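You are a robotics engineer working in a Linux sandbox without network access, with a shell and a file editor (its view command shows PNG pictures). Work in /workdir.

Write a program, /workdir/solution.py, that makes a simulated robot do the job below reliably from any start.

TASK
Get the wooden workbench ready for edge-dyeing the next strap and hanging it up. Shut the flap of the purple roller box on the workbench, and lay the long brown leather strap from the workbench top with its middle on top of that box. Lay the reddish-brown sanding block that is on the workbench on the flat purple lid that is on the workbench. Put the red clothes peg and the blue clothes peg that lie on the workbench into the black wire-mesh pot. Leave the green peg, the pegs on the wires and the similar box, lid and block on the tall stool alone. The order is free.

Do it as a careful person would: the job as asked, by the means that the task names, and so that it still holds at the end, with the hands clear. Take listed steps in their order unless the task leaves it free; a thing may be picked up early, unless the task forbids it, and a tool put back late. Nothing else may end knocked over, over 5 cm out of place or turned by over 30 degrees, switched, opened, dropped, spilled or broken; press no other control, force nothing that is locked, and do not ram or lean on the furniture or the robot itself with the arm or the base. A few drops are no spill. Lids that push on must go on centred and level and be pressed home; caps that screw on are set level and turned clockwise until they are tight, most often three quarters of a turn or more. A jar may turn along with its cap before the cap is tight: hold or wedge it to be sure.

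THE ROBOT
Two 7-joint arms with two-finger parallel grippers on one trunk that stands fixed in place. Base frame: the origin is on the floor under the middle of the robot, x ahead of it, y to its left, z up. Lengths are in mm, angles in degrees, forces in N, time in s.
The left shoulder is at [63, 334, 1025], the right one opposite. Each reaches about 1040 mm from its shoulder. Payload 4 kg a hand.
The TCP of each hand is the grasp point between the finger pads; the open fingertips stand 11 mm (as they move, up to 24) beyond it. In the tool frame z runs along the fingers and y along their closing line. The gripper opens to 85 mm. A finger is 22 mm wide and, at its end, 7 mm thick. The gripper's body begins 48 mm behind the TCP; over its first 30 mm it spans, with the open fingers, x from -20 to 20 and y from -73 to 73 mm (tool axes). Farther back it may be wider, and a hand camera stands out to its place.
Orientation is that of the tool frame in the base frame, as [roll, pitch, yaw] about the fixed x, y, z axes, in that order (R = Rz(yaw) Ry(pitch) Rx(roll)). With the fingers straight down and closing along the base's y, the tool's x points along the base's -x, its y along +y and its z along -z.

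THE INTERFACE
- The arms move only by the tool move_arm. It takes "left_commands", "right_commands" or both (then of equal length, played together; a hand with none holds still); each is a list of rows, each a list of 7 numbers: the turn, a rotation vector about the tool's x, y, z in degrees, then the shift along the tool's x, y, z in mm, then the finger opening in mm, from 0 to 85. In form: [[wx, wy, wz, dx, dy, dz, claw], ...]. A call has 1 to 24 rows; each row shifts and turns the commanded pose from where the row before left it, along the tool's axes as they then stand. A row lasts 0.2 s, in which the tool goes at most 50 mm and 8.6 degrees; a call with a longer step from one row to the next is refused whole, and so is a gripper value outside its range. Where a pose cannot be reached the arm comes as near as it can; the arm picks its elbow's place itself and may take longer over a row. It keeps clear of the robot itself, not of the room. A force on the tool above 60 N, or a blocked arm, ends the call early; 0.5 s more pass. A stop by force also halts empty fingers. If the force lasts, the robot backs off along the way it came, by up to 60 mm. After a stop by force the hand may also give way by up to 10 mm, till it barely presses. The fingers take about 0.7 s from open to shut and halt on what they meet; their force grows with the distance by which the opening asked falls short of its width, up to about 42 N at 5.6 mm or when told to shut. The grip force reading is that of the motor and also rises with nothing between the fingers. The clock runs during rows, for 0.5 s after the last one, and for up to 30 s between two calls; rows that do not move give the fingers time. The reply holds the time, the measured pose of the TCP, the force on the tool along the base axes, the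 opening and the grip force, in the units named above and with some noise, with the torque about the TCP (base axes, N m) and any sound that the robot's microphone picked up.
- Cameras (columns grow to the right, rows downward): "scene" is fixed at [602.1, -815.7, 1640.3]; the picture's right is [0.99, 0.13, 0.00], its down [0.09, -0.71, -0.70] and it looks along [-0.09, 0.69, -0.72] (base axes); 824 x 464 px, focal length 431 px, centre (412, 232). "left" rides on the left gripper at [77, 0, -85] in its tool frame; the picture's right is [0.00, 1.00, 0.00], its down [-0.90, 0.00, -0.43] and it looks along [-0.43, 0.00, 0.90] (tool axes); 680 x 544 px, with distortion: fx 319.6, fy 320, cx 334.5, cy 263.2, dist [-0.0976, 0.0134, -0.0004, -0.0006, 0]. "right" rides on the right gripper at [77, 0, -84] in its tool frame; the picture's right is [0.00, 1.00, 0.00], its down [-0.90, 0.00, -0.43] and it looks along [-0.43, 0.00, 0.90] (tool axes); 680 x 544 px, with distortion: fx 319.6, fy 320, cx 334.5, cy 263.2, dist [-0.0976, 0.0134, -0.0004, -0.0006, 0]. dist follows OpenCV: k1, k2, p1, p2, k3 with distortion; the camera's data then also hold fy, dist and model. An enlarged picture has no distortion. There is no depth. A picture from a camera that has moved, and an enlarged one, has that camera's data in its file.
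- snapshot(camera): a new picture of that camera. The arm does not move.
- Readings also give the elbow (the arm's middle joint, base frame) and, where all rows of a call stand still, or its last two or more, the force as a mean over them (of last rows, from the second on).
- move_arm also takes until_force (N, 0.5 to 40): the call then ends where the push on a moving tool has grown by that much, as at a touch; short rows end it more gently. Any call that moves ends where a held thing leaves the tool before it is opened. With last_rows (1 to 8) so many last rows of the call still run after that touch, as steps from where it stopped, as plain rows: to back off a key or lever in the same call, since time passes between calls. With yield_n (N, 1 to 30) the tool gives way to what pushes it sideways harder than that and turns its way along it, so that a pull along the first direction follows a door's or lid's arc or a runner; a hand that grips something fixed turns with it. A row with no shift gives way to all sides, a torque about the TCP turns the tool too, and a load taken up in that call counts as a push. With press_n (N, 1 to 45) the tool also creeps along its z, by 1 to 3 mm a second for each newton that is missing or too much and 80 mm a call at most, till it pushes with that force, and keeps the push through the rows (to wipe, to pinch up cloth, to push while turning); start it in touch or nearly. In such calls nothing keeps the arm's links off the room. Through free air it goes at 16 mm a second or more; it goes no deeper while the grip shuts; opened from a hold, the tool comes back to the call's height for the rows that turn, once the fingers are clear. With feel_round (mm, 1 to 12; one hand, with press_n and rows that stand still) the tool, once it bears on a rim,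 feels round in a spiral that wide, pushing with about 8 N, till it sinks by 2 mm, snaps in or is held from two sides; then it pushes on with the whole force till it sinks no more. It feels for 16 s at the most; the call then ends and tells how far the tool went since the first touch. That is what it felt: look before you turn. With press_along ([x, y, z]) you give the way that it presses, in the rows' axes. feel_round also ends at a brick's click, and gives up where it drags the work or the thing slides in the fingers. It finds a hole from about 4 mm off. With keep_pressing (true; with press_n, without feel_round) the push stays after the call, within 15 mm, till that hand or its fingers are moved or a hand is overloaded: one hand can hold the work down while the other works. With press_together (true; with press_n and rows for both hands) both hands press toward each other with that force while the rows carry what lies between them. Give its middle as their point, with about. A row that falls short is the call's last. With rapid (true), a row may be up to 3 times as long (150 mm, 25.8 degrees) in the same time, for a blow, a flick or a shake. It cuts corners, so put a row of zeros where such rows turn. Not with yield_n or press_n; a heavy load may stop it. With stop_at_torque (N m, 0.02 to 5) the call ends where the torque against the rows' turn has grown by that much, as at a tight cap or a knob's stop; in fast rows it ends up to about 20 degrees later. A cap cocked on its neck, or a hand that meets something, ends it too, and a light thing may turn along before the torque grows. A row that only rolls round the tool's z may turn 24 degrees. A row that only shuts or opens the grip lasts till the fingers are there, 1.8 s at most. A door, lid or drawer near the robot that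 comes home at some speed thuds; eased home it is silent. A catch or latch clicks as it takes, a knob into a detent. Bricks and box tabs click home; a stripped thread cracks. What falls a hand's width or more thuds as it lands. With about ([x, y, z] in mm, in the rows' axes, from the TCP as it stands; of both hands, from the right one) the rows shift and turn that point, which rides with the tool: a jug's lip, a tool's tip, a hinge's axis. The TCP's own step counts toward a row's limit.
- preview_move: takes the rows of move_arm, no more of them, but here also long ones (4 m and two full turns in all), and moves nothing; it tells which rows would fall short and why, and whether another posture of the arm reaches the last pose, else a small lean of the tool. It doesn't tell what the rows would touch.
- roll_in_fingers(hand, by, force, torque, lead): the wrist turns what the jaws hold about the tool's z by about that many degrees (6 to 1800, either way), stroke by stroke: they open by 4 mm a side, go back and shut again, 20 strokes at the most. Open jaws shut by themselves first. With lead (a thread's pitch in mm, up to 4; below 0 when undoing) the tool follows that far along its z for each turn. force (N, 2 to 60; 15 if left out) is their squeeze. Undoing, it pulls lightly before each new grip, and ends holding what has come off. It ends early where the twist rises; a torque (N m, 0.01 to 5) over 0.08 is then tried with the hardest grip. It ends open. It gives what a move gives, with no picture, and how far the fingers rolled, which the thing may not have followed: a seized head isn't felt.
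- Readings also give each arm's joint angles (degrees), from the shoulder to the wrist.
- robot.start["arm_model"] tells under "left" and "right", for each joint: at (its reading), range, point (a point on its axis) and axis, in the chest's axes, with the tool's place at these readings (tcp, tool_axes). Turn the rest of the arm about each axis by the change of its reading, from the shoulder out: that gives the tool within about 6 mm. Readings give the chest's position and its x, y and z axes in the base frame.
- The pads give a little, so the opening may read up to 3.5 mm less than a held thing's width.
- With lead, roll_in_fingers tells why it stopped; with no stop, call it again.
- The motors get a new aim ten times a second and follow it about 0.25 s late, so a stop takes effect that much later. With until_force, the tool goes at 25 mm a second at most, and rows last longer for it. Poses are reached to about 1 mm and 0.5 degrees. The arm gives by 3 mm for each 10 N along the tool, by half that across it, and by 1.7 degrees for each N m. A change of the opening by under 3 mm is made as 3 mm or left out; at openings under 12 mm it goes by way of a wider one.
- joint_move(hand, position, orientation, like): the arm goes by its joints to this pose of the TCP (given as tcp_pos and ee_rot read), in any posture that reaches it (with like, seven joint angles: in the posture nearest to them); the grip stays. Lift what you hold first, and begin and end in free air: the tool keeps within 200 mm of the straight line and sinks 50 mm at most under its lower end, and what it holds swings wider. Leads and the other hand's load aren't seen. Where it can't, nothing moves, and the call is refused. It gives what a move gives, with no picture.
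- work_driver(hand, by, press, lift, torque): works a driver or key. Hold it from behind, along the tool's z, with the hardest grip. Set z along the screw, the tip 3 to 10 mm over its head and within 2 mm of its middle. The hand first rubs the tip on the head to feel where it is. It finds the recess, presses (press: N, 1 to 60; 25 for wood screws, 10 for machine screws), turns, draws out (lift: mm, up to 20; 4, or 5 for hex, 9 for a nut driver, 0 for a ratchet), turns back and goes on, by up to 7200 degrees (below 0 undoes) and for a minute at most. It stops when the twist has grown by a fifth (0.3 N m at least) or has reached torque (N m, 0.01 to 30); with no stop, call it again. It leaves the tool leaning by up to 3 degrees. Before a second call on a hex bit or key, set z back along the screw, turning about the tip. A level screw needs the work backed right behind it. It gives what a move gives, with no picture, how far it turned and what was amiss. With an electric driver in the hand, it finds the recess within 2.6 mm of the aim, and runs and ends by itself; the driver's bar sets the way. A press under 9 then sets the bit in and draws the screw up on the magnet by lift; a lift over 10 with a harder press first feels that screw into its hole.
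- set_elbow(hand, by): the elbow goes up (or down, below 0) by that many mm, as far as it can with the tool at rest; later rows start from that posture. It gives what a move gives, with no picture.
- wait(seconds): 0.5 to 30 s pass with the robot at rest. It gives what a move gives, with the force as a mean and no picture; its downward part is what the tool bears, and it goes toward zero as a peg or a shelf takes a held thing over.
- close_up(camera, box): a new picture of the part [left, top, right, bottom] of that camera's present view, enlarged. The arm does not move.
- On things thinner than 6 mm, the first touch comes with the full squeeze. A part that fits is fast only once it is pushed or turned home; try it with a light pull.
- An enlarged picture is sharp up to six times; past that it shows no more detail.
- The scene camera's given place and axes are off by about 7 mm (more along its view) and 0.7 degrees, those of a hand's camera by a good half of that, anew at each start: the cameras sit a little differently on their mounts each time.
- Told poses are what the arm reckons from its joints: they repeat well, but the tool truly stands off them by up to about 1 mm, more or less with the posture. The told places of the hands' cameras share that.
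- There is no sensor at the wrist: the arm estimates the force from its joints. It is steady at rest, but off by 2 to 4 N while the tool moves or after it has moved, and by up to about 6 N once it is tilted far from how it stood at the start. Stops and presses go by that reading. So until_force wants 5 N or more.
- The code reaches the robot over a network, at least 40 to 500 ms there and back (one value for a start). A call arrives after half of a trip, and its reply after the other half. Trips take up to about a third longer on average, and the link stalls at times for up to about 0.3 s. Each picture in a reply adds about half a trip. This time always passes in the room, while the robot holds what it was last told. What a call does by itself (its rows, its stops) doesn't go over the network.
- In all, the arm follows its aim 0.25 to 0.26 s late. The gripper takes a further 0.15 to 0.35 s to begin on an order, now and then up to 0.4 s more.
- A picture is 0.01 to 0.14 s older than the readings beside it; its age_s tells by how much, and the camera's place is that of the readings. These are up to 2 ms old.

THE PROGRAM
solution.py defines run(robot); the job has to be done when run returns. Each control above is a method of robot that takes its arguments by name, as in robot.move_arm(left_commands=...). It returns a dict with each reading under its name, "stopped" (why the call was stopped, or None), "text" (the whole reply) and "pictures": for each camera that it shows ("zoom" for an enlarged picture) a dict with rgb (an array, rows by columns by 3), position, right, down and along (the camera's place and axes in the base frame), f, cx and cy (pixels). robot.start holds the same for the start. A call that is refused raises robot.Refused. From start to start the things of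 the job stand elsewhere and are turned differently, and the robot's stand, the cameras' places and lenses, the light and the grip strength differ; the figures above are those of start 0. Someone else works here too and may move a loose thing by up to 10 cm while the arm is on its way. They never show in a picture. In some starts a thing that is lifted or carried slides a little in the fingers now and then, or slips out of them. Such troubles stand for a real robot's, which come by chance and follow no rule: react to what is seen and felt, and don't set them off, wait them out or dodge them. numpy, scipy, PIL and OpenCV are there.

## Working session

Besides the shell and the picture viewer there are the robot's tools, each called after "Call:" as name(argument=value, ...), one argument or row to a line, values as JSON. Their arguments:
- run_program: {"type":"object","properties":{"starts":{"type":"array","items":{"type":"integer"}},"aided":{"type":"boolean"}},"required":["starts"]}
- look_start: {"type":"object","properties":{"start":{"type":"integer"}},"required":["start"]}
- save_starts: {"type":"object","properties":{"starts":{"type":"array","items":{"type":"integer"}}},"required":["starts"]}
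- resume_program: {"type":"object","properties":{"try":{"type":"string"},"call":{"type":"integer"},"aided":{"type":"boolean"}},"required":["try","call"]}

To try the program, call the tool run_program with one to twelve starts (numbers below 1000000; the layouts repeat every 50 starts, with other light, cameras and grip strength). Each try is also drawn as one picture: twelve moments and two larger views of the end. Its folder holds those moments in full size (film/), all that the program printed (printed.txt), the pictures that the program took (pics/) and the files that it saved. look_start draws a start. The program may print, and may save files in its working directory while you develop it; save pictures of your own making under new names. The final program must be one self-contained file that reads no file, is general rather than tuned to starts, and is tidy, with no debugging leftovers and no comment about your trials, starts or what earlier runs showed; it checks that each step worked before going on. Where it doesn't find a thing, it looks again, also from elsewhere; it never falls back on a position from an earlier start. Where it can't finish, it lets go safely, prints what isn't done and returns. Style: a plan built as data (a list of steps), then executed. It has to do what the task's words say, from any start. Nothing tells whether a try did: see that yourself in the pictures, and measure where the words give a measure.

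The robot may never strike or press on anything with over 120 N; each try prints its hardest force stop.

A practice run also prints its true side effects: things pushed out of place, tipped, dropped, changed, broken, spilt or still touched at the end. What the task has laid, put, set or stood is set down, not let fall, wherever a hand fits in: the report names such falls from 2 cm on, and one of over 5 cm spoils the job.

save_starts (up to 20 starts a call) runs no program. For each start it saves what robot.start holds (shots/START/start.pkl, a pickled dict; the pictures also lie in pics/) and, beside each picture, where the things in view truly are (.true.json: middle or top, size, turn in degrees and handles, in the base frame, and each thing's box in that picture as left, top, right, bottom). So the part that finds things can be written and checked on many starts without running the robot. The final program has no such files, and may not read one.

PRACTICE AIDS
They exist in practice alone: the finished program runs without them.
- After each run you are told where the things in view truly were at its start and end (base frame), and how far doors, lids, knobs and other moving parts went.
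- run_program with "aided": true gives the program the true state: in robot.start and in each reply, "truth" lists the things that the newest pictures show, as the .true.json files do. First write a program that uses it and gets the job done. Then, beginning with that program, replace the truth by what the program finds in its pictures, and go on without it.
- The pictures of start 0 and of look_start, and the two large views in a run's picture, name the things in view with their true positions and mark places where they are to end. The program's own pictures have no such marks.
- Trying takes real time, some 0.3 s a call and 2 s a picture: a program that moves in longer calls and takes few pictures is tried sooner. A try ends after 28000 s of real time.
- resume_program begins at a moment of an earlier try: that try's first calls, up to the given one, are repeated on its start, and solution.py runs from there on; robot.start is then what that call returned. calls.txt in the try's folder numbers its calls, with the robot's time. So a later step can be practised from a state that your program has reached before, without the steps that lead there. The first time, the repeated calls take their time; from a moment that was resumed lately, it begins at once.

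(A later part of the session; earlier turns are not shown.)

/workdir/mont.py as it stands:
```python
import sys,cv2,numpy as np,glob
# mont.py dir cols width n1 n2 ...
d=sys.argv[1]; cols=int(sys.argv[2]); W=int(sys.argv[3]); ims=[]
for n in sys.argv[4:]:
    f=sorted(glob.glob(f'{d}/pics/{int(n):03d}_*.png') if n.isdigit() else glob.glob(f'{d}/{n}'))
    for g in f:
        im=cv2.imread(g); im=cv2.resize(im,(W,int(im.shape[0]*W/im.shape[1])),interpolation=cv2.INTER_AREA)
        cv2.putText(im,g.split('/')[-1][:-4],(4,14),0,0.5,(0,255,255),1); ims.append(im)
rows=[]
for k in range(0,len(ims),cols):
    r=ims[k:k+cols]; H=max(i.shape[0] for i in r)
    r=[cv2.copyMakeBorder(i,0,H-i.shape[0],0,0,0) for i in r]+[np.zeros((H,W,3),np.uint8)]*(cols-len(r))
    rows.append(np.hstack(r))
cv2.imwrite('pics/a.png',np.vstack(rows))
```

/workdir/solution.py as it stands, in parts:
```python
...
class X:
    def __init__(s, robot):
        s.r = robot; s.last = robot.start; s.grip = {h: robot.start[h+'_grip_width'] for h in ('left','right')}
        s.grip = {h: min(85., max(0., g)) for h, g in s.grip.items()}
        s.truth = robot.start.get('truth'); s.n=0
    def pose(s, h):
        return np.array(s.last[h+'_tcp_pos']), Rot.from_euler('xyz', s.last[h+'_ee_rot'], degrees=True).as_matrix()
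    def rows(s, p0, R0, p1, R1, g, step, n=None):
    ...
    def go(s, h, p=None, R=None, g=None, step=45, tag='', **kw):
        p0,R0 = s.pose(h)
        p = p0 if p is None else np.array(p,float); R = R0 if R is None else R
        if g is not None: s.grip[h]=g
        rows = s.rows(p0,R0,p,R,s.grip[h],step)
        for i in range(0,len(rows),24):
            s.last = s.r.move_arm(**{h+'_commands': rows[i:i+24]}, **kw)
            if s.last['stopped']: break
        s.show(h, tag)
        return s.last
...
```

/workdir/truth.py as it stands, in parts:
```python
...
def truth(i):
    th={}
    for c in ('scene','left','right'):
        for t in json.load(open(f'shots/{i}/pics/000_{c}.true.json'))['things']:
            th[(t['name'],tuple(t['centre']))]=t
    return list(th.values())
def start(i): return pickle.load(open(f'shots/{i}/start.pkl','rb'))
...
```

Call:
run_program(
  starts=[17],
  aided=true,
)

```text
start 17: the program ran to its end; ended at 70 s after 35 calls; force stops 0; side effects: none; picture: runs/007_start17/film.png
truly, at the start (base frame, mm): sanding block middle [676.0, 315.0, 808.0], turned 37.0 degrees; roller box lid middle [648.0, 56.0, 810.0], turned 78.0 degrees; clothes peg middle [790.0, -179.0, 806.0], turned -43.0 degrees; pen pot middle [651.0, -326.0, 849.0], turned 28.0 degrees; clothes peg middle [790.0, -299.0, 806.0], turned -45.0 degrees; roller box flap middle [647.0, -221.0, 858.0], turned to 115.0 degrees (shut 0.0, open 115.0); 19 mm leather strap middle [886.0, 85.0, 801.0], its own corners [[870.0, -71.0, 801.0], [904.0, -355.0, 801.0], [904.0, 525.0, 801.0], [885.0, 525.0, 801.0]], 100% lying open; roller box middle [657.0, -157.0, 816.0], turned 88.0 degrees
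truly, at the end (base frame, mm): sanding block middle [676.0, 315.0, 808.0], turned 37.0 degrees; roller box lid middle [648.0, 56.0, 810.0], turned 78.0 degrees; clothes peg middle [801.0, -182.0, 806.0], turned -178.0 degrees; pen pot middle [651.0, -326.0, 849.0], turned 28.0 degrees; clothes peg middle [807.0, -301.0, 806.0], turned 160.0 degrees; roller box flap middle [649.0, -181.0, 833.0], turned to 4.7 degrees (shut 0.0, open 115.0); 19 mm leather strap middle [785.0, -136.0, 801.0], its own corners [[765.0, -291.0, 801.0], [787.0, -576.0, 800.0], [816.0, 303.0, 801.0], [797.0, 303.0, 801.0]], 100% lying open; roller box middle [657.0, -157.0, 816.0], turned 88.0 degrees; leather offcut middle [890.0, -450.0, 801.0], its own corners [[920.0, -471.0, 801.0], [926.0, -453.0, 801.0], [860.0, -429.0, 801.0], [854.0, -447.0, 801.0]], 100% lying open; peg jaw middle [810.0, -305.0, 806.0], turned to -0.0 degrees (shut 0.0, open 27.0); leather offcut middle [1030.0, -510.0, 801.0], its own corners [[1076.0, -508.0, 801.0], [1071.0, -489.0, 801.0], [984.0, -512.0, 801.0], [989.0, -531.0, 801.0]], 100% lying open; water pot middle [1130.0, 215.0, 843.0], turned 0.0 degrees; rubber stamp middle [1075.0, 350.0, 839.0], turned 90.0 degrees; desk fan vanes middle [1135.0, -422.0, 1065.0], turned to 0.0 degrees (shut 0.0, open 180.0); peg jaw middle [806.0, -185.0, 806.0], turned to -0.0 degrees (shut 0.0, open 27.0); batch card middle [990.0, 460.0, 800.0], its own corners [[952.0, 524.0, 800.0], [952.0, 396.0, 800.0], [1028.0, 396.0, 800.0], [1028.0, 523.0, 800.0]], 100% lying open
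truly, parts that move: roller box flap turns from 0 (shut) to 115 (open) degrees: 115 at the start, 4.5 to 115 on the way, 4.7 at the end; dye roller turns from 0 (shut) to 360 (open) degrees: -0 at the start, -0.1 to -0 on the way, -0 at the end; peg jaw turns from 0 (shut) to 27 (open) degrees: -0 at the start, -0 to -0 on the way, -0 at the end; peg jaw turns from 0 (shut) to 27 (open) degrees: -0 at the start, -0 to -0 on the way, -0 at the end; peg jaw turns from 0 (shut) to 27 (open) degrees: -0 at the start, -0 to -0 on the way, -0 at the end; peg jaw turns from 0 (shut) to 27 (open) degrees: -0 at the start, -0 to -0 on the way, -0 at the end; peg jaw turns from 0 (shut) to 27 (open) degrees: -0 at the start, -0 to -0 on the way, -0 at the end; desk fan vanes turns from 0 (shut) to 180 (open) degrees: 0 at the start, 0 to 0 on the way, 0 at the end
] F [-0.9, -7.9, 10.9] w 3.1 30.3 q [-7, 77, 34, 16, -41, 66, 18]  
pinch right t 34.5 p [898.8, -296.8, 828.9] r [-179.3, -24.7, 0.1] F [-3.3, 5.4, 9.1] w 2.4 29.7 q [5, 72, 14, 27, -14, 57, 2]  
 left t 36.7 p [893.8, 464.4, 889.3] r [179.9, -24.1, 0.0] F [0.3, -2.5, 0.9] w 3.1 29.9 q [-10, 77, 44, 2, -49, 78, 12]  
 right t 36.7 p [895.1, -292.0, 903.2] r [-179.9, -23.5, -0.1] F [0.7, 4.5, -1.2] w 2.4 29.6 q [4, 72, 15, 12, -14, 73, -1]  
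taut left t 41.9 p [889.4, 465.1, 927.3] r [179.5, -25.0, -0.2] F [-0.3, -7.4, 0.4] w 3.1 30.1 q [-10, 74, 67, 2, -72, 80, 12]  
taut right t 41.9 p [892.2, -297.7, 946.1] r [-179.5, -24.2, 0.1] F [-0.1, 8.4, -3.1] w 2.4 30.3 q [3, 73, 27, 2, -26, 82, -2]  
half 381.5183874992135
 left t 47.8 p [686.1, 218.4, 1041.5] r [-179.0, -19.9, -3.7] F [0.3, -3.0, 2.2] w 3.1 29.7 q [46, 47, 78, 69, -53, 77, 25]  
 right t 47.8 p [633.0, -531.8, 1052.2] r [179.1, -19.7, -4.1] F [-0.1, 2.8, -2.2] w 2.4 30.0 q [-6, 29, 28, 73, -22, 64, 31]  
 left t 50.3 p [682.5, 204.0, 954.9] r [180.0, -20.0, -3.7] F [0.7, -1.3, 0.6] w 2.8 29.7 q [48, 51, 74, 80, -59, 66, 30]  
 right t 50.3 p [632.5, -517.5, 954.5] r [179.7, -20.0, -3.8] F [0.0, 1.2, -1.3] w 2.4 30.1 q [-6, 32, 24, 86, -26, 48, 36]  
 left t 54.2 p [815.8, 166.8, 950.9] r [-179.9, -20.1, -26.2] F [0.1, -1.0, 0.3] w 2.8 29.5 q [24, 63, 61, 35, -62, 80, 33]  
 right t 54.2 p [768.1, -501.3, 951.3] r [-179.9, -20.3, 17.7] F [0.6, -0.4, -2.2] w 2.1 29.7 q [-13, 52, 16, 48, -28, 68, 47]  
 left t 56.7 p [818.7, 175.4, 886.3] r [-179.9, -20.1, -26.1] F [0.7, 0.1, 1.5] w 2.8 29.7 q [26, 66, 60, 43, -65, 73, 38]  
 right t 56.7 p [771.7, -507.8, 885.2] r [-179.8, -19.8, 18.0] F [0.8, -1.9, -1.7] w 2.1 30.1 q [-14, 56, 15, 51, -28, 61, 50]  
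 left t 59.0 p [820.4, 177.2, 833.9] r [179.9, -19.8, -25.9] F [-0.1, 0.1, 3.3] w 2.8 30.1 q [26, 70, 60, 46, -68, 69, 41]  
 right t 59.0 p [772.2, -509.9, 834.3] r [-179.8, -19.8, 18.1] F [0.6, 0.3, 1.4] w 2.1 29.5 q [-13, 59, 15, 54, -31, 55, 53]  
 left t 60.9 p [820.2, 177.8, 833.6] r [179.9, -19.8, -25.9] F [-0.5, -0.4, 2.6] w 39.9 0.1 q [26, 70, 60, 46, -68, 69, 41]  
 right t 60.9 p [771.8, -510.1, 833.9] r [-179.9, -19.8, 18.1] F [0.3, 0.2, 0.6] w 40.2 0.2 q [-13, 59, 15, 55, -31, 55, 53]  
 left t 63.8 p [820.1, 176.7, 1025.0] r [180.0, -19.9, -25.9] F [-1.2, -1.3, 2.0] w 39.9 0.1 q [13, 64, 60, 8, -64, 93, 19]  
 right t 63.8 p [771.5, -510.0, 1025.3] r [-179.9, -19.9, 18.1] F [0.9, 0.0, -1.2] w 39.9 0.1 q [-15, 53, 17, 31, -27, 82, 42]
```

```bash
cd /workdir; sed -n 5,22p runs/007_start17/printed.txt | cut -c1-170; python3 mont.py runs/007_start17 3 560 'pics/0[1-9]*_scene.png'
```

```text
 right t 14.4 p [646.9, -261.1, 974.0] r [-179.9, 0.1, 87.8] F [-0.2, -1.1, -0.7] w 0.0 24.7 q [7, 42, 1, 58, 0, 80, 82]  
 right t 15.6 p [646.5, -258.5, 890.9] r [180.0, 0.1, 87.8] F [-0.9, -0.1, 0.6] w 0.0 24.1 q [7, 46, 0, 67, 0, 68, 81]  
 right t 18.1 p [648.7, -170.0, 888.9] r [-179.9, -0.1, 88.2] F [-0.7, -0.8, -1.2] w 0.0 24.6 q [15, 48, 0, 61, 0, 70, 73]  
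 right t 21.0 p [650.8, -169.3, 860.2] r [179.9, -0.2, 88.2] F [-1.2, -0.9, 1.0] w 0.0 20.0 q [16, 50, 1, 63, -1, 66, 74] stopped in row 11 (right hand): the force on the
 right t 22.5 p [648.1, -170.9, 1015.3] r [-180.0, 0.1, 87.7] F [1.1, 0.6, -1.9] w 0.0 23.7 q [15, 44, 1, 46, 0, 90, 73]  
 left t 25.9 p [871.6, 474.5, 968.0] r [-179.9, -24.2, 0.0] F [-0.8, -2.3, 1.6] w 39.9 0.1 q [-11, 71, 37, 2, -41, 84, 12]  
 right t 25.9 p [873.0, -303.8, 967.3] r [179.8, -24.0, 0.1] F [0.1, 0.2, -2.2] w 39.9 0.0 q [5, 63, 15, 21, -14, 73, 1]  
 left t 27.4 p [893.7, 474.4, 839.4] r [179.9, -24.2, -0.1] F [-0.5, -0.5, 0.4] w 39.9 0.0 q [-7, 76, 34, 17, -41, 67, 18]  
 right t 27.4 p [892.9, -304.5, 835.5] r [-179.6, -24.0, -0.1] F [-0.1, 0.7, -3.4] w 39.9 0.0 q [5, 70, 14, 29, -14, 58, 2]  
 left t 29.4 p [893.4, 474.2, 826.4] r [180.0, -23.9, 0.0] F [-1.0, -1.3, 0.8] w 39.9 0.0 q [-7, 76, 34, 18, -41, 66, 19] stopped in row 7 (left hand): the force on the t
 right t 31.3 p [892.9, -304.5, 826.9] r [-179.7, -24.1, -0.1] F [-0.1, -1.3, -0.1] w 39.9 0.3 q [5, 71, 14, 29, -14, 57, 2] stopped in row 6 (right hand): the force on t
pinch left t 34.5 p [898.8, 465.6, 827.9] r [179.4, -24.7, -0.4] F [-0.9, -7.9, 10.9] w 3.1 30.3 q [-7, 77, 34, 16, -41, 66, 18]  
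pinch right t 34.5 p [898.8, -296.8, 828.9] r [-179.3, -24.7, 0.1] F [-3.3, 5.4, 9.1] w 2.4 29.7 q [5, 72, 14, 27, -14, 57, 2]  
 left t 36.7 p [893.8, 464.4, 889.3] r [179.9, -24.1, 0.0] F [0.3, -2.5, 0.9] w 3.1 29.9 q [-10, 77, 44, 2, -49, 78, 12]  
 right t 36.7 p [895.1, -292.0, 903.2] r [-179.9, -23.5, -0.1] F [0.7, 4.5, -1.2] w 2.4 29.6 q [4, 72, 15, 12, -14, 73, -1]  
taut left t 41.9 p [889.4, 465.1, 927.3] r [179.5, -25.0, -0.2] F [-0.3, -7.4, 0.4] w 3.1 30.1 q [-10, 74, 67, 2, -72, 80, 12]  
taut right t 41.9 p [892.2, -297.7, 946.1] r [-179.5, -24.2, 0.1] F [-0.1, 8.4, -3.1] w 2.4 30.3 q [3, 73, 27, 2, -26, 82, -2]  
half 381.5183874992135
```

View /workdir/pics/a.png

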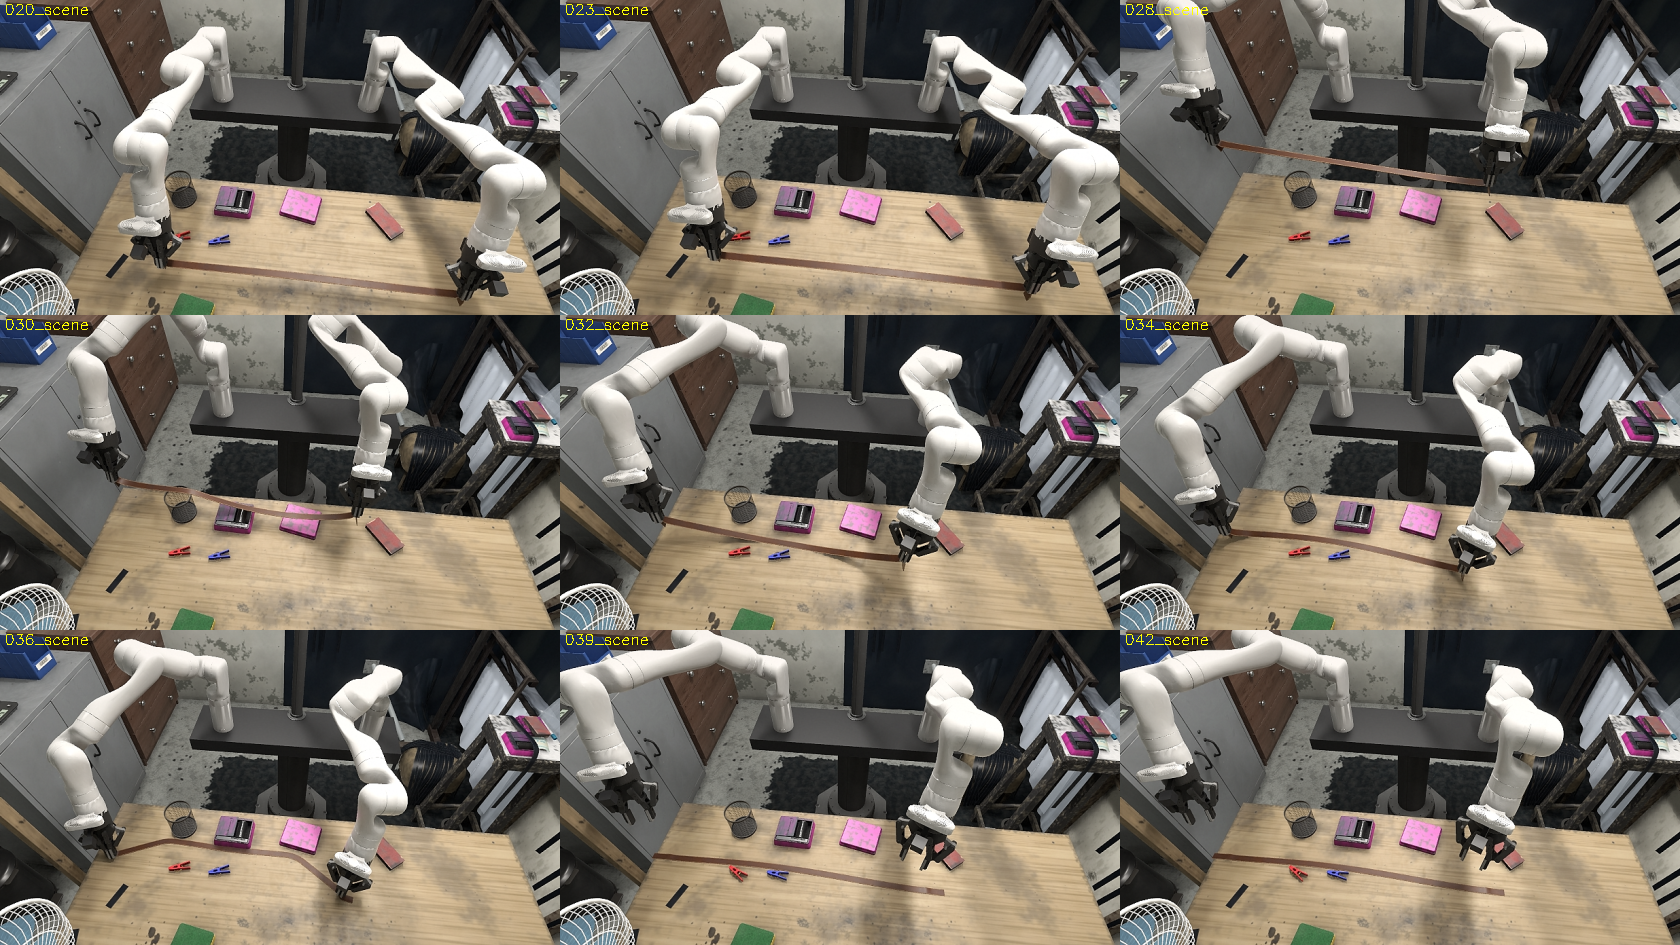

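```bash
mkdir -p /workdir/parts; cd /workdir; cat > parts/10_head.py <<'E'
"""Ready the workbench: shut the roller box, pegs into the pot, block on the lid, strap across the box.

Lengths are in mm, angles in degrees, forces in N.
A hand's pose is [x, y, z, yaw, pitch, roll]: the middle of the shut fingertips, the heading of the
tool's x, the lean of the fingers toward that heading, and their lean to the left of it.
A thing's place is [x, y, yaw] on the bench.
"""
import itertools
from dataclasses import dataclass

import cv2
import numpy as np
from scipy import ndimage, optimize
from scipy.spatial import ConvexHull
from scipy.spatial.transform import Rotation

HANDS = ("left", "right")
UP = np.array([0.0, 0.0, 1.0])

TIP = 24.0              # shut fingertips beyond the TCP
OPEN = 85.0
TRAVEL = 140.0          # fingertips over the bench on their way, above all that stands in the work area


class Trouble(Exception):
    """An attempt at a step did not work out."""


# ---------------------------------------------------------------- geometry

def heading(angle):
    a = np.radians(angle)
    return np.stack([np.cos(a), np.sin(a)], -1)


def bearing(vector):
    return np.degrees(np.arctan2(vector[..., 1], vector[..., 0]))


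def wrap(angle, period=360.0):
    return (angle + period / 2) % period - period / 2


def norm(vector):
    return np.linalg.norm(vector, axis=-1)


def turned(points, angle):
    c, s = np.cos(np.radians(angle)), np.sin(np.radians(angle))
    return np.stack([c * points[..., 0] - s * points[..., 1], s * points[..., 0] + c * points[..., 1]], -1)


def to_bench(place, points):
    return place[..., :2] + turned(np.asarray(points, float), place[..., 2])


def to_thing(place, points):
    return turned(points[..., :2] - place[:2], -place[2])


def at_height(points, z):
    return np.concatenate([points, np.broadcast_to(z, points.shape[:-1])[..., None]], -1)


def grid(*axes):
    return np.array(list(itertools.product(*axes)), float)


def tool_axes(pose):
    angles = np.stack([180 + pose[..., 5], -pose[..., 4], pose[..., 3]], -1)
    return Rotation.from_euler("xyz", angles, degrees=True).as_matrix()


def lifted(pose, by):
    return pose + [0, 0, by, 0, 0, 0]


def tip_shortfall(opening):
    """How far the fingertips stand behind their shut place at this opening."""
    link = 57.15
    return link - np.sqrt(link ** 2 - (opening / 2 - 6) ** 2)


def fingertip_corners(opening):
    half = opening / 2
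    return grid([-11, 11], [-half - 7, -half, half, half + 7], [-tip_shortfall(opening)])


def lowest_corner(pose, opening):
    """Height of the lowest fingertip corner over the pose's point."""
    return (tool_axes(pose)[..., 2, :] @ fingertip_corners(opening).T).min(-1)


def hand_points(opening):
    """Points on the outside of the hand, in tool axes from the pose's point."""
    half, short = opening / 2, tip_shortfall(opening)
    knuckle = 63 + 10 * opening / OPEN
    profile = [(11, half + 7, short), (11, half + 13, short + 15), (12, half + 17, short + 28),
               (14, half + 32, short + 43), (14, (half + 32 + knuckle) / 2, short / 2 + 62),
               (14, knuckle, 82), (14, knuckle - 3, 100), (20, half + 10, short + 45), (20, 25, 75)]
    fingers = [grid([-x, 0, x], [-y, y], [-back]) for x, y, back in profile]
    rings = [at_height(radius * heading(np.arange(0, 360, 30)), -back)
             for radius, back in ((40, 100), (45, 130), (48, 170), (48, 240), (50, 330))]
    fittings = [grid([55, 80, 108], [-24, 0, 24], [-95, -145]), grid([-62], [-22, 22], [-105, -150]),
                grid([90], [-45, 0, 45], [-190, -230])]
    return np.concatenate([fingertip_corners(opening)] + fingers + rings + fittings)


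E
cat > parts/20_arms.py <<'E'
# ---------------------------------------------------------------- arms

class Arms:
    """Moves the hands through poses and keeps the latest readings."""

    STRETCH_MARGIN = 7.0
    WRIST_TURN = 130.0

    def __init__(self, robot):
        self.robot = robot
        self.reading = robot.start
        self.pose, self.opening, self.shoulder, self.span, self.wrist = {}, {}, {}, {}, {}
        for hand in HANDS:
            model = robot.start["arm_model"][hand]
            joints = np.array(model["point"]) + robot.start["chest position"]
            self.shoulder[hand] = np.append(joints[0, :2], joints[1, 2])
            self.span[hand] = norm(joints[3] - joints[1]) + norm(joints[5] - joints[3]) - self.STRETCH_MARGIN
            self.wrist[hand] = norm(np.subtract(model["tcp"], model["point"][5])) + TIP
            self.opening[hand] = OPEN
            wound = model["axis"][6][2] * model["at"][6]
            self.pose[hand] = self.measured(hand, near_yaw=wound)

    def measured(self, hand, near_yaw=None):
        roll, pitch, yaw = self.reading[hand + "_ee_rot"]
        near_yaw = self.pose[hand][3] if near_yaw is None else near_yaw
        pose = np.array([*self.reading[hand + "_tcp_pos"], near_yaw + wrap(yaw - near_yaw), -pitch, wrap(roll - 180)])
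        pose[:3] += TIP * tool_axes(pose)[:, 2]
        return pose

    def width(self, hand):
        return self.reading[hand + "_grip_width"]

    def heard(self, sound):
        return any(line.startswith("heard") and sound in line for line in self.reading["text"].splitlines())

    def spare_reach(self, hand, pose):
        """How much farther the arm could stretch; negative where the pose is out of reach."""
        arm = pose[..., :3] - self.wrist[hand] * tool_axes(pose)[..., 2] - self.shoulder[hand]
        wound_up = np.abs(pose[..., 3] - bearing(arm)) > self.WRIST_TURN
        return np.where(wound_up, -1e3, self.span[hand] - norm(arm))

    def within_reach(self, hand, pose):
        """The pose, with the fingers leaning away from the shoulder as far as the arm's length demands."""
        away = heading(bearing(pose[:2] - self.shoulder[hand][:2]) - pose[3])
        options = pose + np.arange(0, 50, 0.5)[:, None] * [0, 0, 0, 0, *away]
        return options[np.argmax(self.spare_reach(hand, options) >= -1)]

    def move(self, targets, step=40.0, opening=None, **options):
        """Goes straight to {hand: pose}; tells whether the whole way was gone without a stop."""
        count = 1
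        for hand, target in targets.items():
            way = target - self.pose[hand]
            count = max(count, np.ceil(norm(way[:3]) / step), np.ceil(norm(way[3:]) / 7.0))
            if opening is not None:
                self.opening[hand] = opening
        shares = np.arange(1, count + 1) / count
        paths = {hand: [self.within_reach(hand, self.pose[hand] + s * (target - self.pose[hand])) for s in shares]
                 for hand, target in targets.items()}
        return all(self.play({hand: path[i:i + 24] for hand, path in paths.items()}, **options)
                   for i in range(0, int(count), 24))

    def play(self, paths, **options):
        commands = {}
        for hand, path in paths.items():
            poses = np.array([self.pose[hand], *path])
            axes = tool_axes(poses)
            shifts = np.einsum("nij,ni->nj", axes[:-1], np.diff(poses[:, :3] - TIP * axes[:, :, 2], axis=0))
            turns = Rotation.from_matrix(axes[:-1].transpose(0, 2, 1) @ axes[1:]).as_rotvec(degrees=True)
            commands[hand + "_commands"] = np.c_[turns, shifts, np.full(len(path), self.opening[hand])].tolist()
        self.reading = self.robot.move_arm(**commands, **options)
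        for hand, path in paths.items():
            self.pose[hand] = path[-1]
            error = self.measured(hand) - path[-1]
            if self.reading["stopped"] or norm(error[:3]) > 2.5 or norm(error[3:]) > 1.5:
                self.pose[hand] = path[-1] + error
        return not self.reading["stopped"]

    def go(self, targets, **options):
        """A move through free air, which has to arrive."""
        for _ in range(2):
            if not self.move(targets, **options):
                raise Trouble("a move was stopped: " + self.reading["stopped"])
            if all(norm((self.pose[h] - self.within_reach(h, t))[:3]) < 1 for h, t in targets.items()):
                return
        if any(norm((self.pose[h] - t)[:3]) > 8 for h, t in targets.items()):
            raise Trouble("a hand did not get to its place")

    def feel(self, hand, target, force=6.0):
        """Goes gently toward the target; tells whether the hand touched something on the way."""
        return not self.move({hand: target}, step=4.0, until_force=force)

    def grip(self, hands, opening):
        for hand in hands:
            self.opening[hand] = opening
        self.play({hand: [self.pose[hand]] * 3 for hand in hands})

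    def raise_elbow(self, hand):
        self.reading = self.robot.set_elbow(hand=hand, by=300)


E
cat > dev/collect.py <<'E'
import pickle
np.set_printoptions(precision=1, suppress=True, linewidth=200)
def run(robot):
    A=Arms(robot); data=[]; TR={}
    def upd(T):
        for t in T:
            n=t['name']
            if n=='clothes peg':
                if t['centre'][2]>830: continue
                n='peg%d'%round(t['centre'][1]/50)
            TR[n]=t
    upd(robot.start['truth'])
    def snap(h,tag):
        r=robot.snapshot(camera=h); P=r['pictures'][h]; upd(r['truth'])
        data.append(dict(tag=tag,hand=h,pic=P,truth=r['truth'],tcp=A.reading[h+'_tcp_pos'],rot=A.reading[h+'_ee_rot'],width=A.width(h),keys=list(r.keys())))
    def go(t,**k):
        try: A.go(t,**k)
        except Trouble as e: print('TROUBLE',e)
        for h in t: print(h,A.reading['time_s'],t[h],A.measured(h)-t[h],np.round(A.reading[h+'_joint angles']))
    S={'left':1,'right':-1}
    go({h:np.array([450,S[h]*330,1130,0,10,0.]) for h in HANDS})
    for h in HANDS:
        try: A.raise_elbow(h); print(A.reading['time_s'],A.reading[h+'_joint angles'],A.reading['stopped'])
        except robot.Refused as e: print('REF',e)
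    for k,(x,y,z,p) in enumerate(((450,330,1100,35),(660,170,1070,22),(660,400,1070,22))):
        go({h:np.array([x,S[h]*y,z,0,p,0.]) for h in HANDS})
        for h in HANDS: snap(h,f'survey{k}')
    park={h:np.array([420,S[h]*400,1100,0,25,0.]) for h in HANDS}
    go(park)
    for n,t in list(TR.items()):
        if n in('roller box','pen pot','sanding block','roller box lid') or n.startswith('peg') and n!='peg jaw':
            c=t['centre']; h='left' if c[1]>60 else 'right'
            yaw=-72 if n.startswith('peg') else (wrap(t['yaw'],180) if n!='pen pot' else 0)
            go({h:np.array([c[0],c[1],945 if n!='pen pot' else 935,yaw,0,0.])},opening=85 if n[0]=='s' or 'lid' in n else 44 if n.startswith('peg') else 0)
            snap(h,n)
            o='left' if h=='right' else 'right'
            go({h:park[h]})
    pickle.dump(dict(data=data,start={k:v for k,v in robot.start.items()}),open('data.pkl','wb'))
E
cat parts/10_head.py parts/20_arms.py dev/collect.py > solution.py; python3 -c "
import solution as s, truth, numpy as np
class R: start=truth.start(1)
A=s.Arms(R); print(A.pose,A.span,A.wrist,A.shoulder); print(s.tool_axes(np.array([0,0,0,0,20,10.])))"
```

```text
{'left': array([ 301.8,  582.4, 1166.9,  180. ,    0.1,    0. ]), 'right': array([ 437. , -142.5, 1064.6,  180.1,   -0. ,    0. ])} {'left': np.float64(728.2115962531166), 'right': np.float64(728.1916292164508)} {'left': np.float64(333.50027463638867), 'right': np.float64(333.50008077543373)} {'left': array([  60. ,  330. , 1024.9]), 'right': array([  60. , -330. , 1024.9])}
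[[ 0.9  0.1  0.3]
 [ 0.  -1.   0.2]
 [ 0.3 -0.2 -0.9]]
```

Call:
run_program(
  starts=[1],
  aided=true,
)

```text
start 1: the program ran to its end; ended at 70 s after 32 calls; force stops 0; side effects: none; picture: runs/008_start1/film.png
truly, at the start (base frame, mm): sanding block middle [701.0, 382.0, 808.0], turned 146.0 degrees; roller box lid middle [575.0, 215.0, 810.0], turned -55.0 degrees; clothes peg middle [740.0, -179.0, 806.0], turned -44.0 degrees; pen pot middle [607.0, -77.0, 849.0], turned 165.0 degrees; clothes peg middle [740.0, -299.0, 806.0], turned -44.0 degrees; roller box flap middle [723.0, 52.0, 858.0], turned to 115.0 degrees (shut 0.0, open 115.0); 19 mm leather strap middle [836.0, 85.0, 801.0], its own corners [[820.0, -71.0, 801.0], [854.0, -355.0, 801.0], [854.0, 525.0, 801.0], [835.0, 525.0, 801.0]], 100% lying open; roller box middle [660.0, 66.0, 816.0], turned 174.0 degrees; dye roller middle [637.0, 67.0, 821.0], turned to -0.0 degrees (shut 0.0, open 360.0); peg jaw middle [745.0, -180.0, 806.0], turned to -0.0 degrees (shut 0.0, open 27.0); peg jaw middle [745.0, -300.0, 806.0], turned to -0.0 degrees (shut 0.0, open 27.0)
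truly, at the end (base frame, mm): sanding block middle [701.0, 382.0, 808.0], turned 146.0 degrees; roller box lid middle [575.0, 215.0, 810.0], turned -55.0 degrees; clothes peg middle [740.0, -179.0, 806.0], turned -44.0 degrees; pen pot middle [607.0, -77.0, 849.0], turned 165.0 degrees; clothes peg middle [740.0, -299.0, 806.0], turned -44.0 degrees; roller box flap middle [723.0, 52.0, 858.0], turned to 115.0 degrees (shut 0.0, open 115.0); 19 mm leather strap middle [836.0, 85.0, 801.0], its own corners [[820.0, -71.0, 801.0], [854.0, -355.0, 801.0], [854.0, 525.0, 801.0], [835.0, 525.0, 801.0]], 100% lying open; roller box middle [660.0, 66.0, 816.0], turned 174.0 degrees
truly, parts that move: roller box flap turns from 0 (shut) to 115 (open) degrees: 115 at the start, 115 to 115 on the way, 115 at the end; dye roller turns from 0 (shut) to 360 (open) degrees: -0 at the start, -0 to -0 on the way, -0 at the end; peg jaw turns from 0 (shut) to 27 (open) degrees: -0 at the start, -0 to -0 on the way, -0 at the end; peg jaw turns from 0 (shut) to 27 (open) degrees: -0 at the start, -0 to -0 on the way, -0 at the end; peg jaw turns from 0 (shut) to 27 (open) degrees: -0 at the start, -0 to -0 on the way, -0 at the end; buckle prong turns from 0 (shut) to 170 (open) degrees: -0 at the start, -0 to -0 on the way, -0 at the end
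1130.    0.   10.    0.] [-0.4 -0.1  0.3 -0.1 -0.3  0.1] [-8.  3. -8. 85.  0. 83. -0.]
7.9 [-0.1, 2.4, 0.0, 85.2, 0.1, 82.4, -0.1] None
9.1 [-7.8, 2.9, -8.1, 84.7, 0.4, 82.8, -0.1] None
left 10.7 [ 450.  330. 1100.    0.   35.    0.] [-1.3 -0.2  0.1 -0.1 -0.1 -0.1] [ -1. -15.  -0. 116.  -1.  45.   1.]
right 10.7 [ 450. -330. 1100.    0.   35.    0.] [ 0.2  0.3 -0.1 -0.1  0.1  0.2] [ -9. -15.  -6. 116.  -4.  44.   5.]
left 14.9 [ 660.  170. 1070.    0.   22.    0.] [0.2 0.2 1.  0.1 0.  0.1] [ 12.  27. -12.  67.  14.  66. -25.]
right 14.9 [ 660. -170. 1070.    0.   22.    0.] [-0.4 -0.6  0.8 -0.1  0.  -0.3] [  8.  28. -19.  67.  19.  67. -28.]
left 18.9 [ 660.  400. 1070.    0.   22.    0.] [ 0.4 -0.4  0.5  0.2  0.   0.1] [-16.  24. -12.  72.   3.  63.   5.]
right 18.9 [ 660. -400. 1070.    0.   22.    0.] [ 0.4  0.4  0.2 -0.1  0.  -0.1] [-20.  25. -19.  72.   7.  63.   2.]
left 22.8 [ 420.  400. 1100.    0.   25.    0.] [ 0.6 -0.2  0.  -0.1 -0.1  0. ] [-27. -11.  -7. 107. -11.  60.  23.]
right 22.8 [ 420. -400. 1100.    0.   25.    0.] [ 0.9  0.5  0.2  0.  -0.1 -0.1] [-37. -11. -15. 107. -14.  61.  26.]
left 26.3 [701. 382. 945. -34.   0.   0.] [-0.7  0.4  1.4  0.1  0.3 -0.1] [ -9.  52. -12.  40.   9.  88.  35.]
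left 30.2 [ 420.  400. 1100.    0.   25.    0.] [ 0.2 -0.6  0.1  0.1  0.2 -0.2] [-28. -11.  -8. 108. -12.  60.  24.]
left 33.7 [575. 215. 945. -55.   0.   0.] [-0.5 -0.2  0.   0.  -0.   0. ] [ -0.  35. -23.  75.  13.  73.  32.]
left 37.6 [ 420.  400. 1100.    0.   25.    0.] [ 0.6 -0.5 -0.5 -0.1 -0.1 -0.2] [-30. -11.  -9. 107. -12.  61.  25.]
right 41.5 [ 740. -179.  945.  -72.    0.    0.] [ 0.5 -0.3 -0.5 -0.1  0.3  2.3] [ 11.  64. -13.  15.  12. 100. -86.]
right 45.7 [ 420. -400. 1100.    0.   25.    0.] [ 0.4  0.6  0.5  0.2  0.  -0.1] [-18. -11.   0. 108.  -9.  60.  21.]
right 49.5 [607. -77. 935.   0.   0.   0.] [ 0.8  0.3  0.1  0.   0.3 -0.1] [ 18.  45. -17.  56.  12.  80. -32.]
right 54.0 [ 420. -400. 1100.    0.   25.    0.] [ 1.   1.   0.1  0.2 -0.1  0. ] [-18. -11.   0. 108.  -9.  60.  21.]
right 57.4 [ 740. -299.  945.  -72.    0.    0.] [ 0.5  1.1 -0.3 -0.2  0.1 -0.3] [  3.  63.  -1.  16.   1. 101. -75.]
right 61.3 [ 420. -400. 1100.    0.   25.    0.] [0.2 1.3 0.1 0.1 0.2 0. ] [ -6. -12.   9. 108.  -6.  59.  17.]
left 65.2 [660.  66. 945.  -6.   0.   0.] [-0.   0.4  1.2  0.   0.2  0. ] [ 18.  56. -23.  34.  19.  92. -24.]
left 69.6 [ 420.  400. 1100.    0.   25.    0.] [-0.  -1.1  0.1  0.1  0.1 -0.3] [-26. -11.  -6. 108. -11.  60.  23.]
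```

```bash
cd /workdir; sed -i '/for h in t: print(h,A.reading/d; s/; print(A.reading\[.time_s.\],A.reading\[h+._joint angles.\],A.reading\[.stopped.\])//' dev/collect.py; cat parts/10_head.py parts/20_arms.py dev/collect.py > solution.py; grep -n print dev/collect.py
```

```text
2:np.set_printoptions(precision=1, suppress=True, linewidth=200)
18:        except Trouble as e: print('TROUBLE',e)
23:        except robot.Refused as e: print('REF',e)
```

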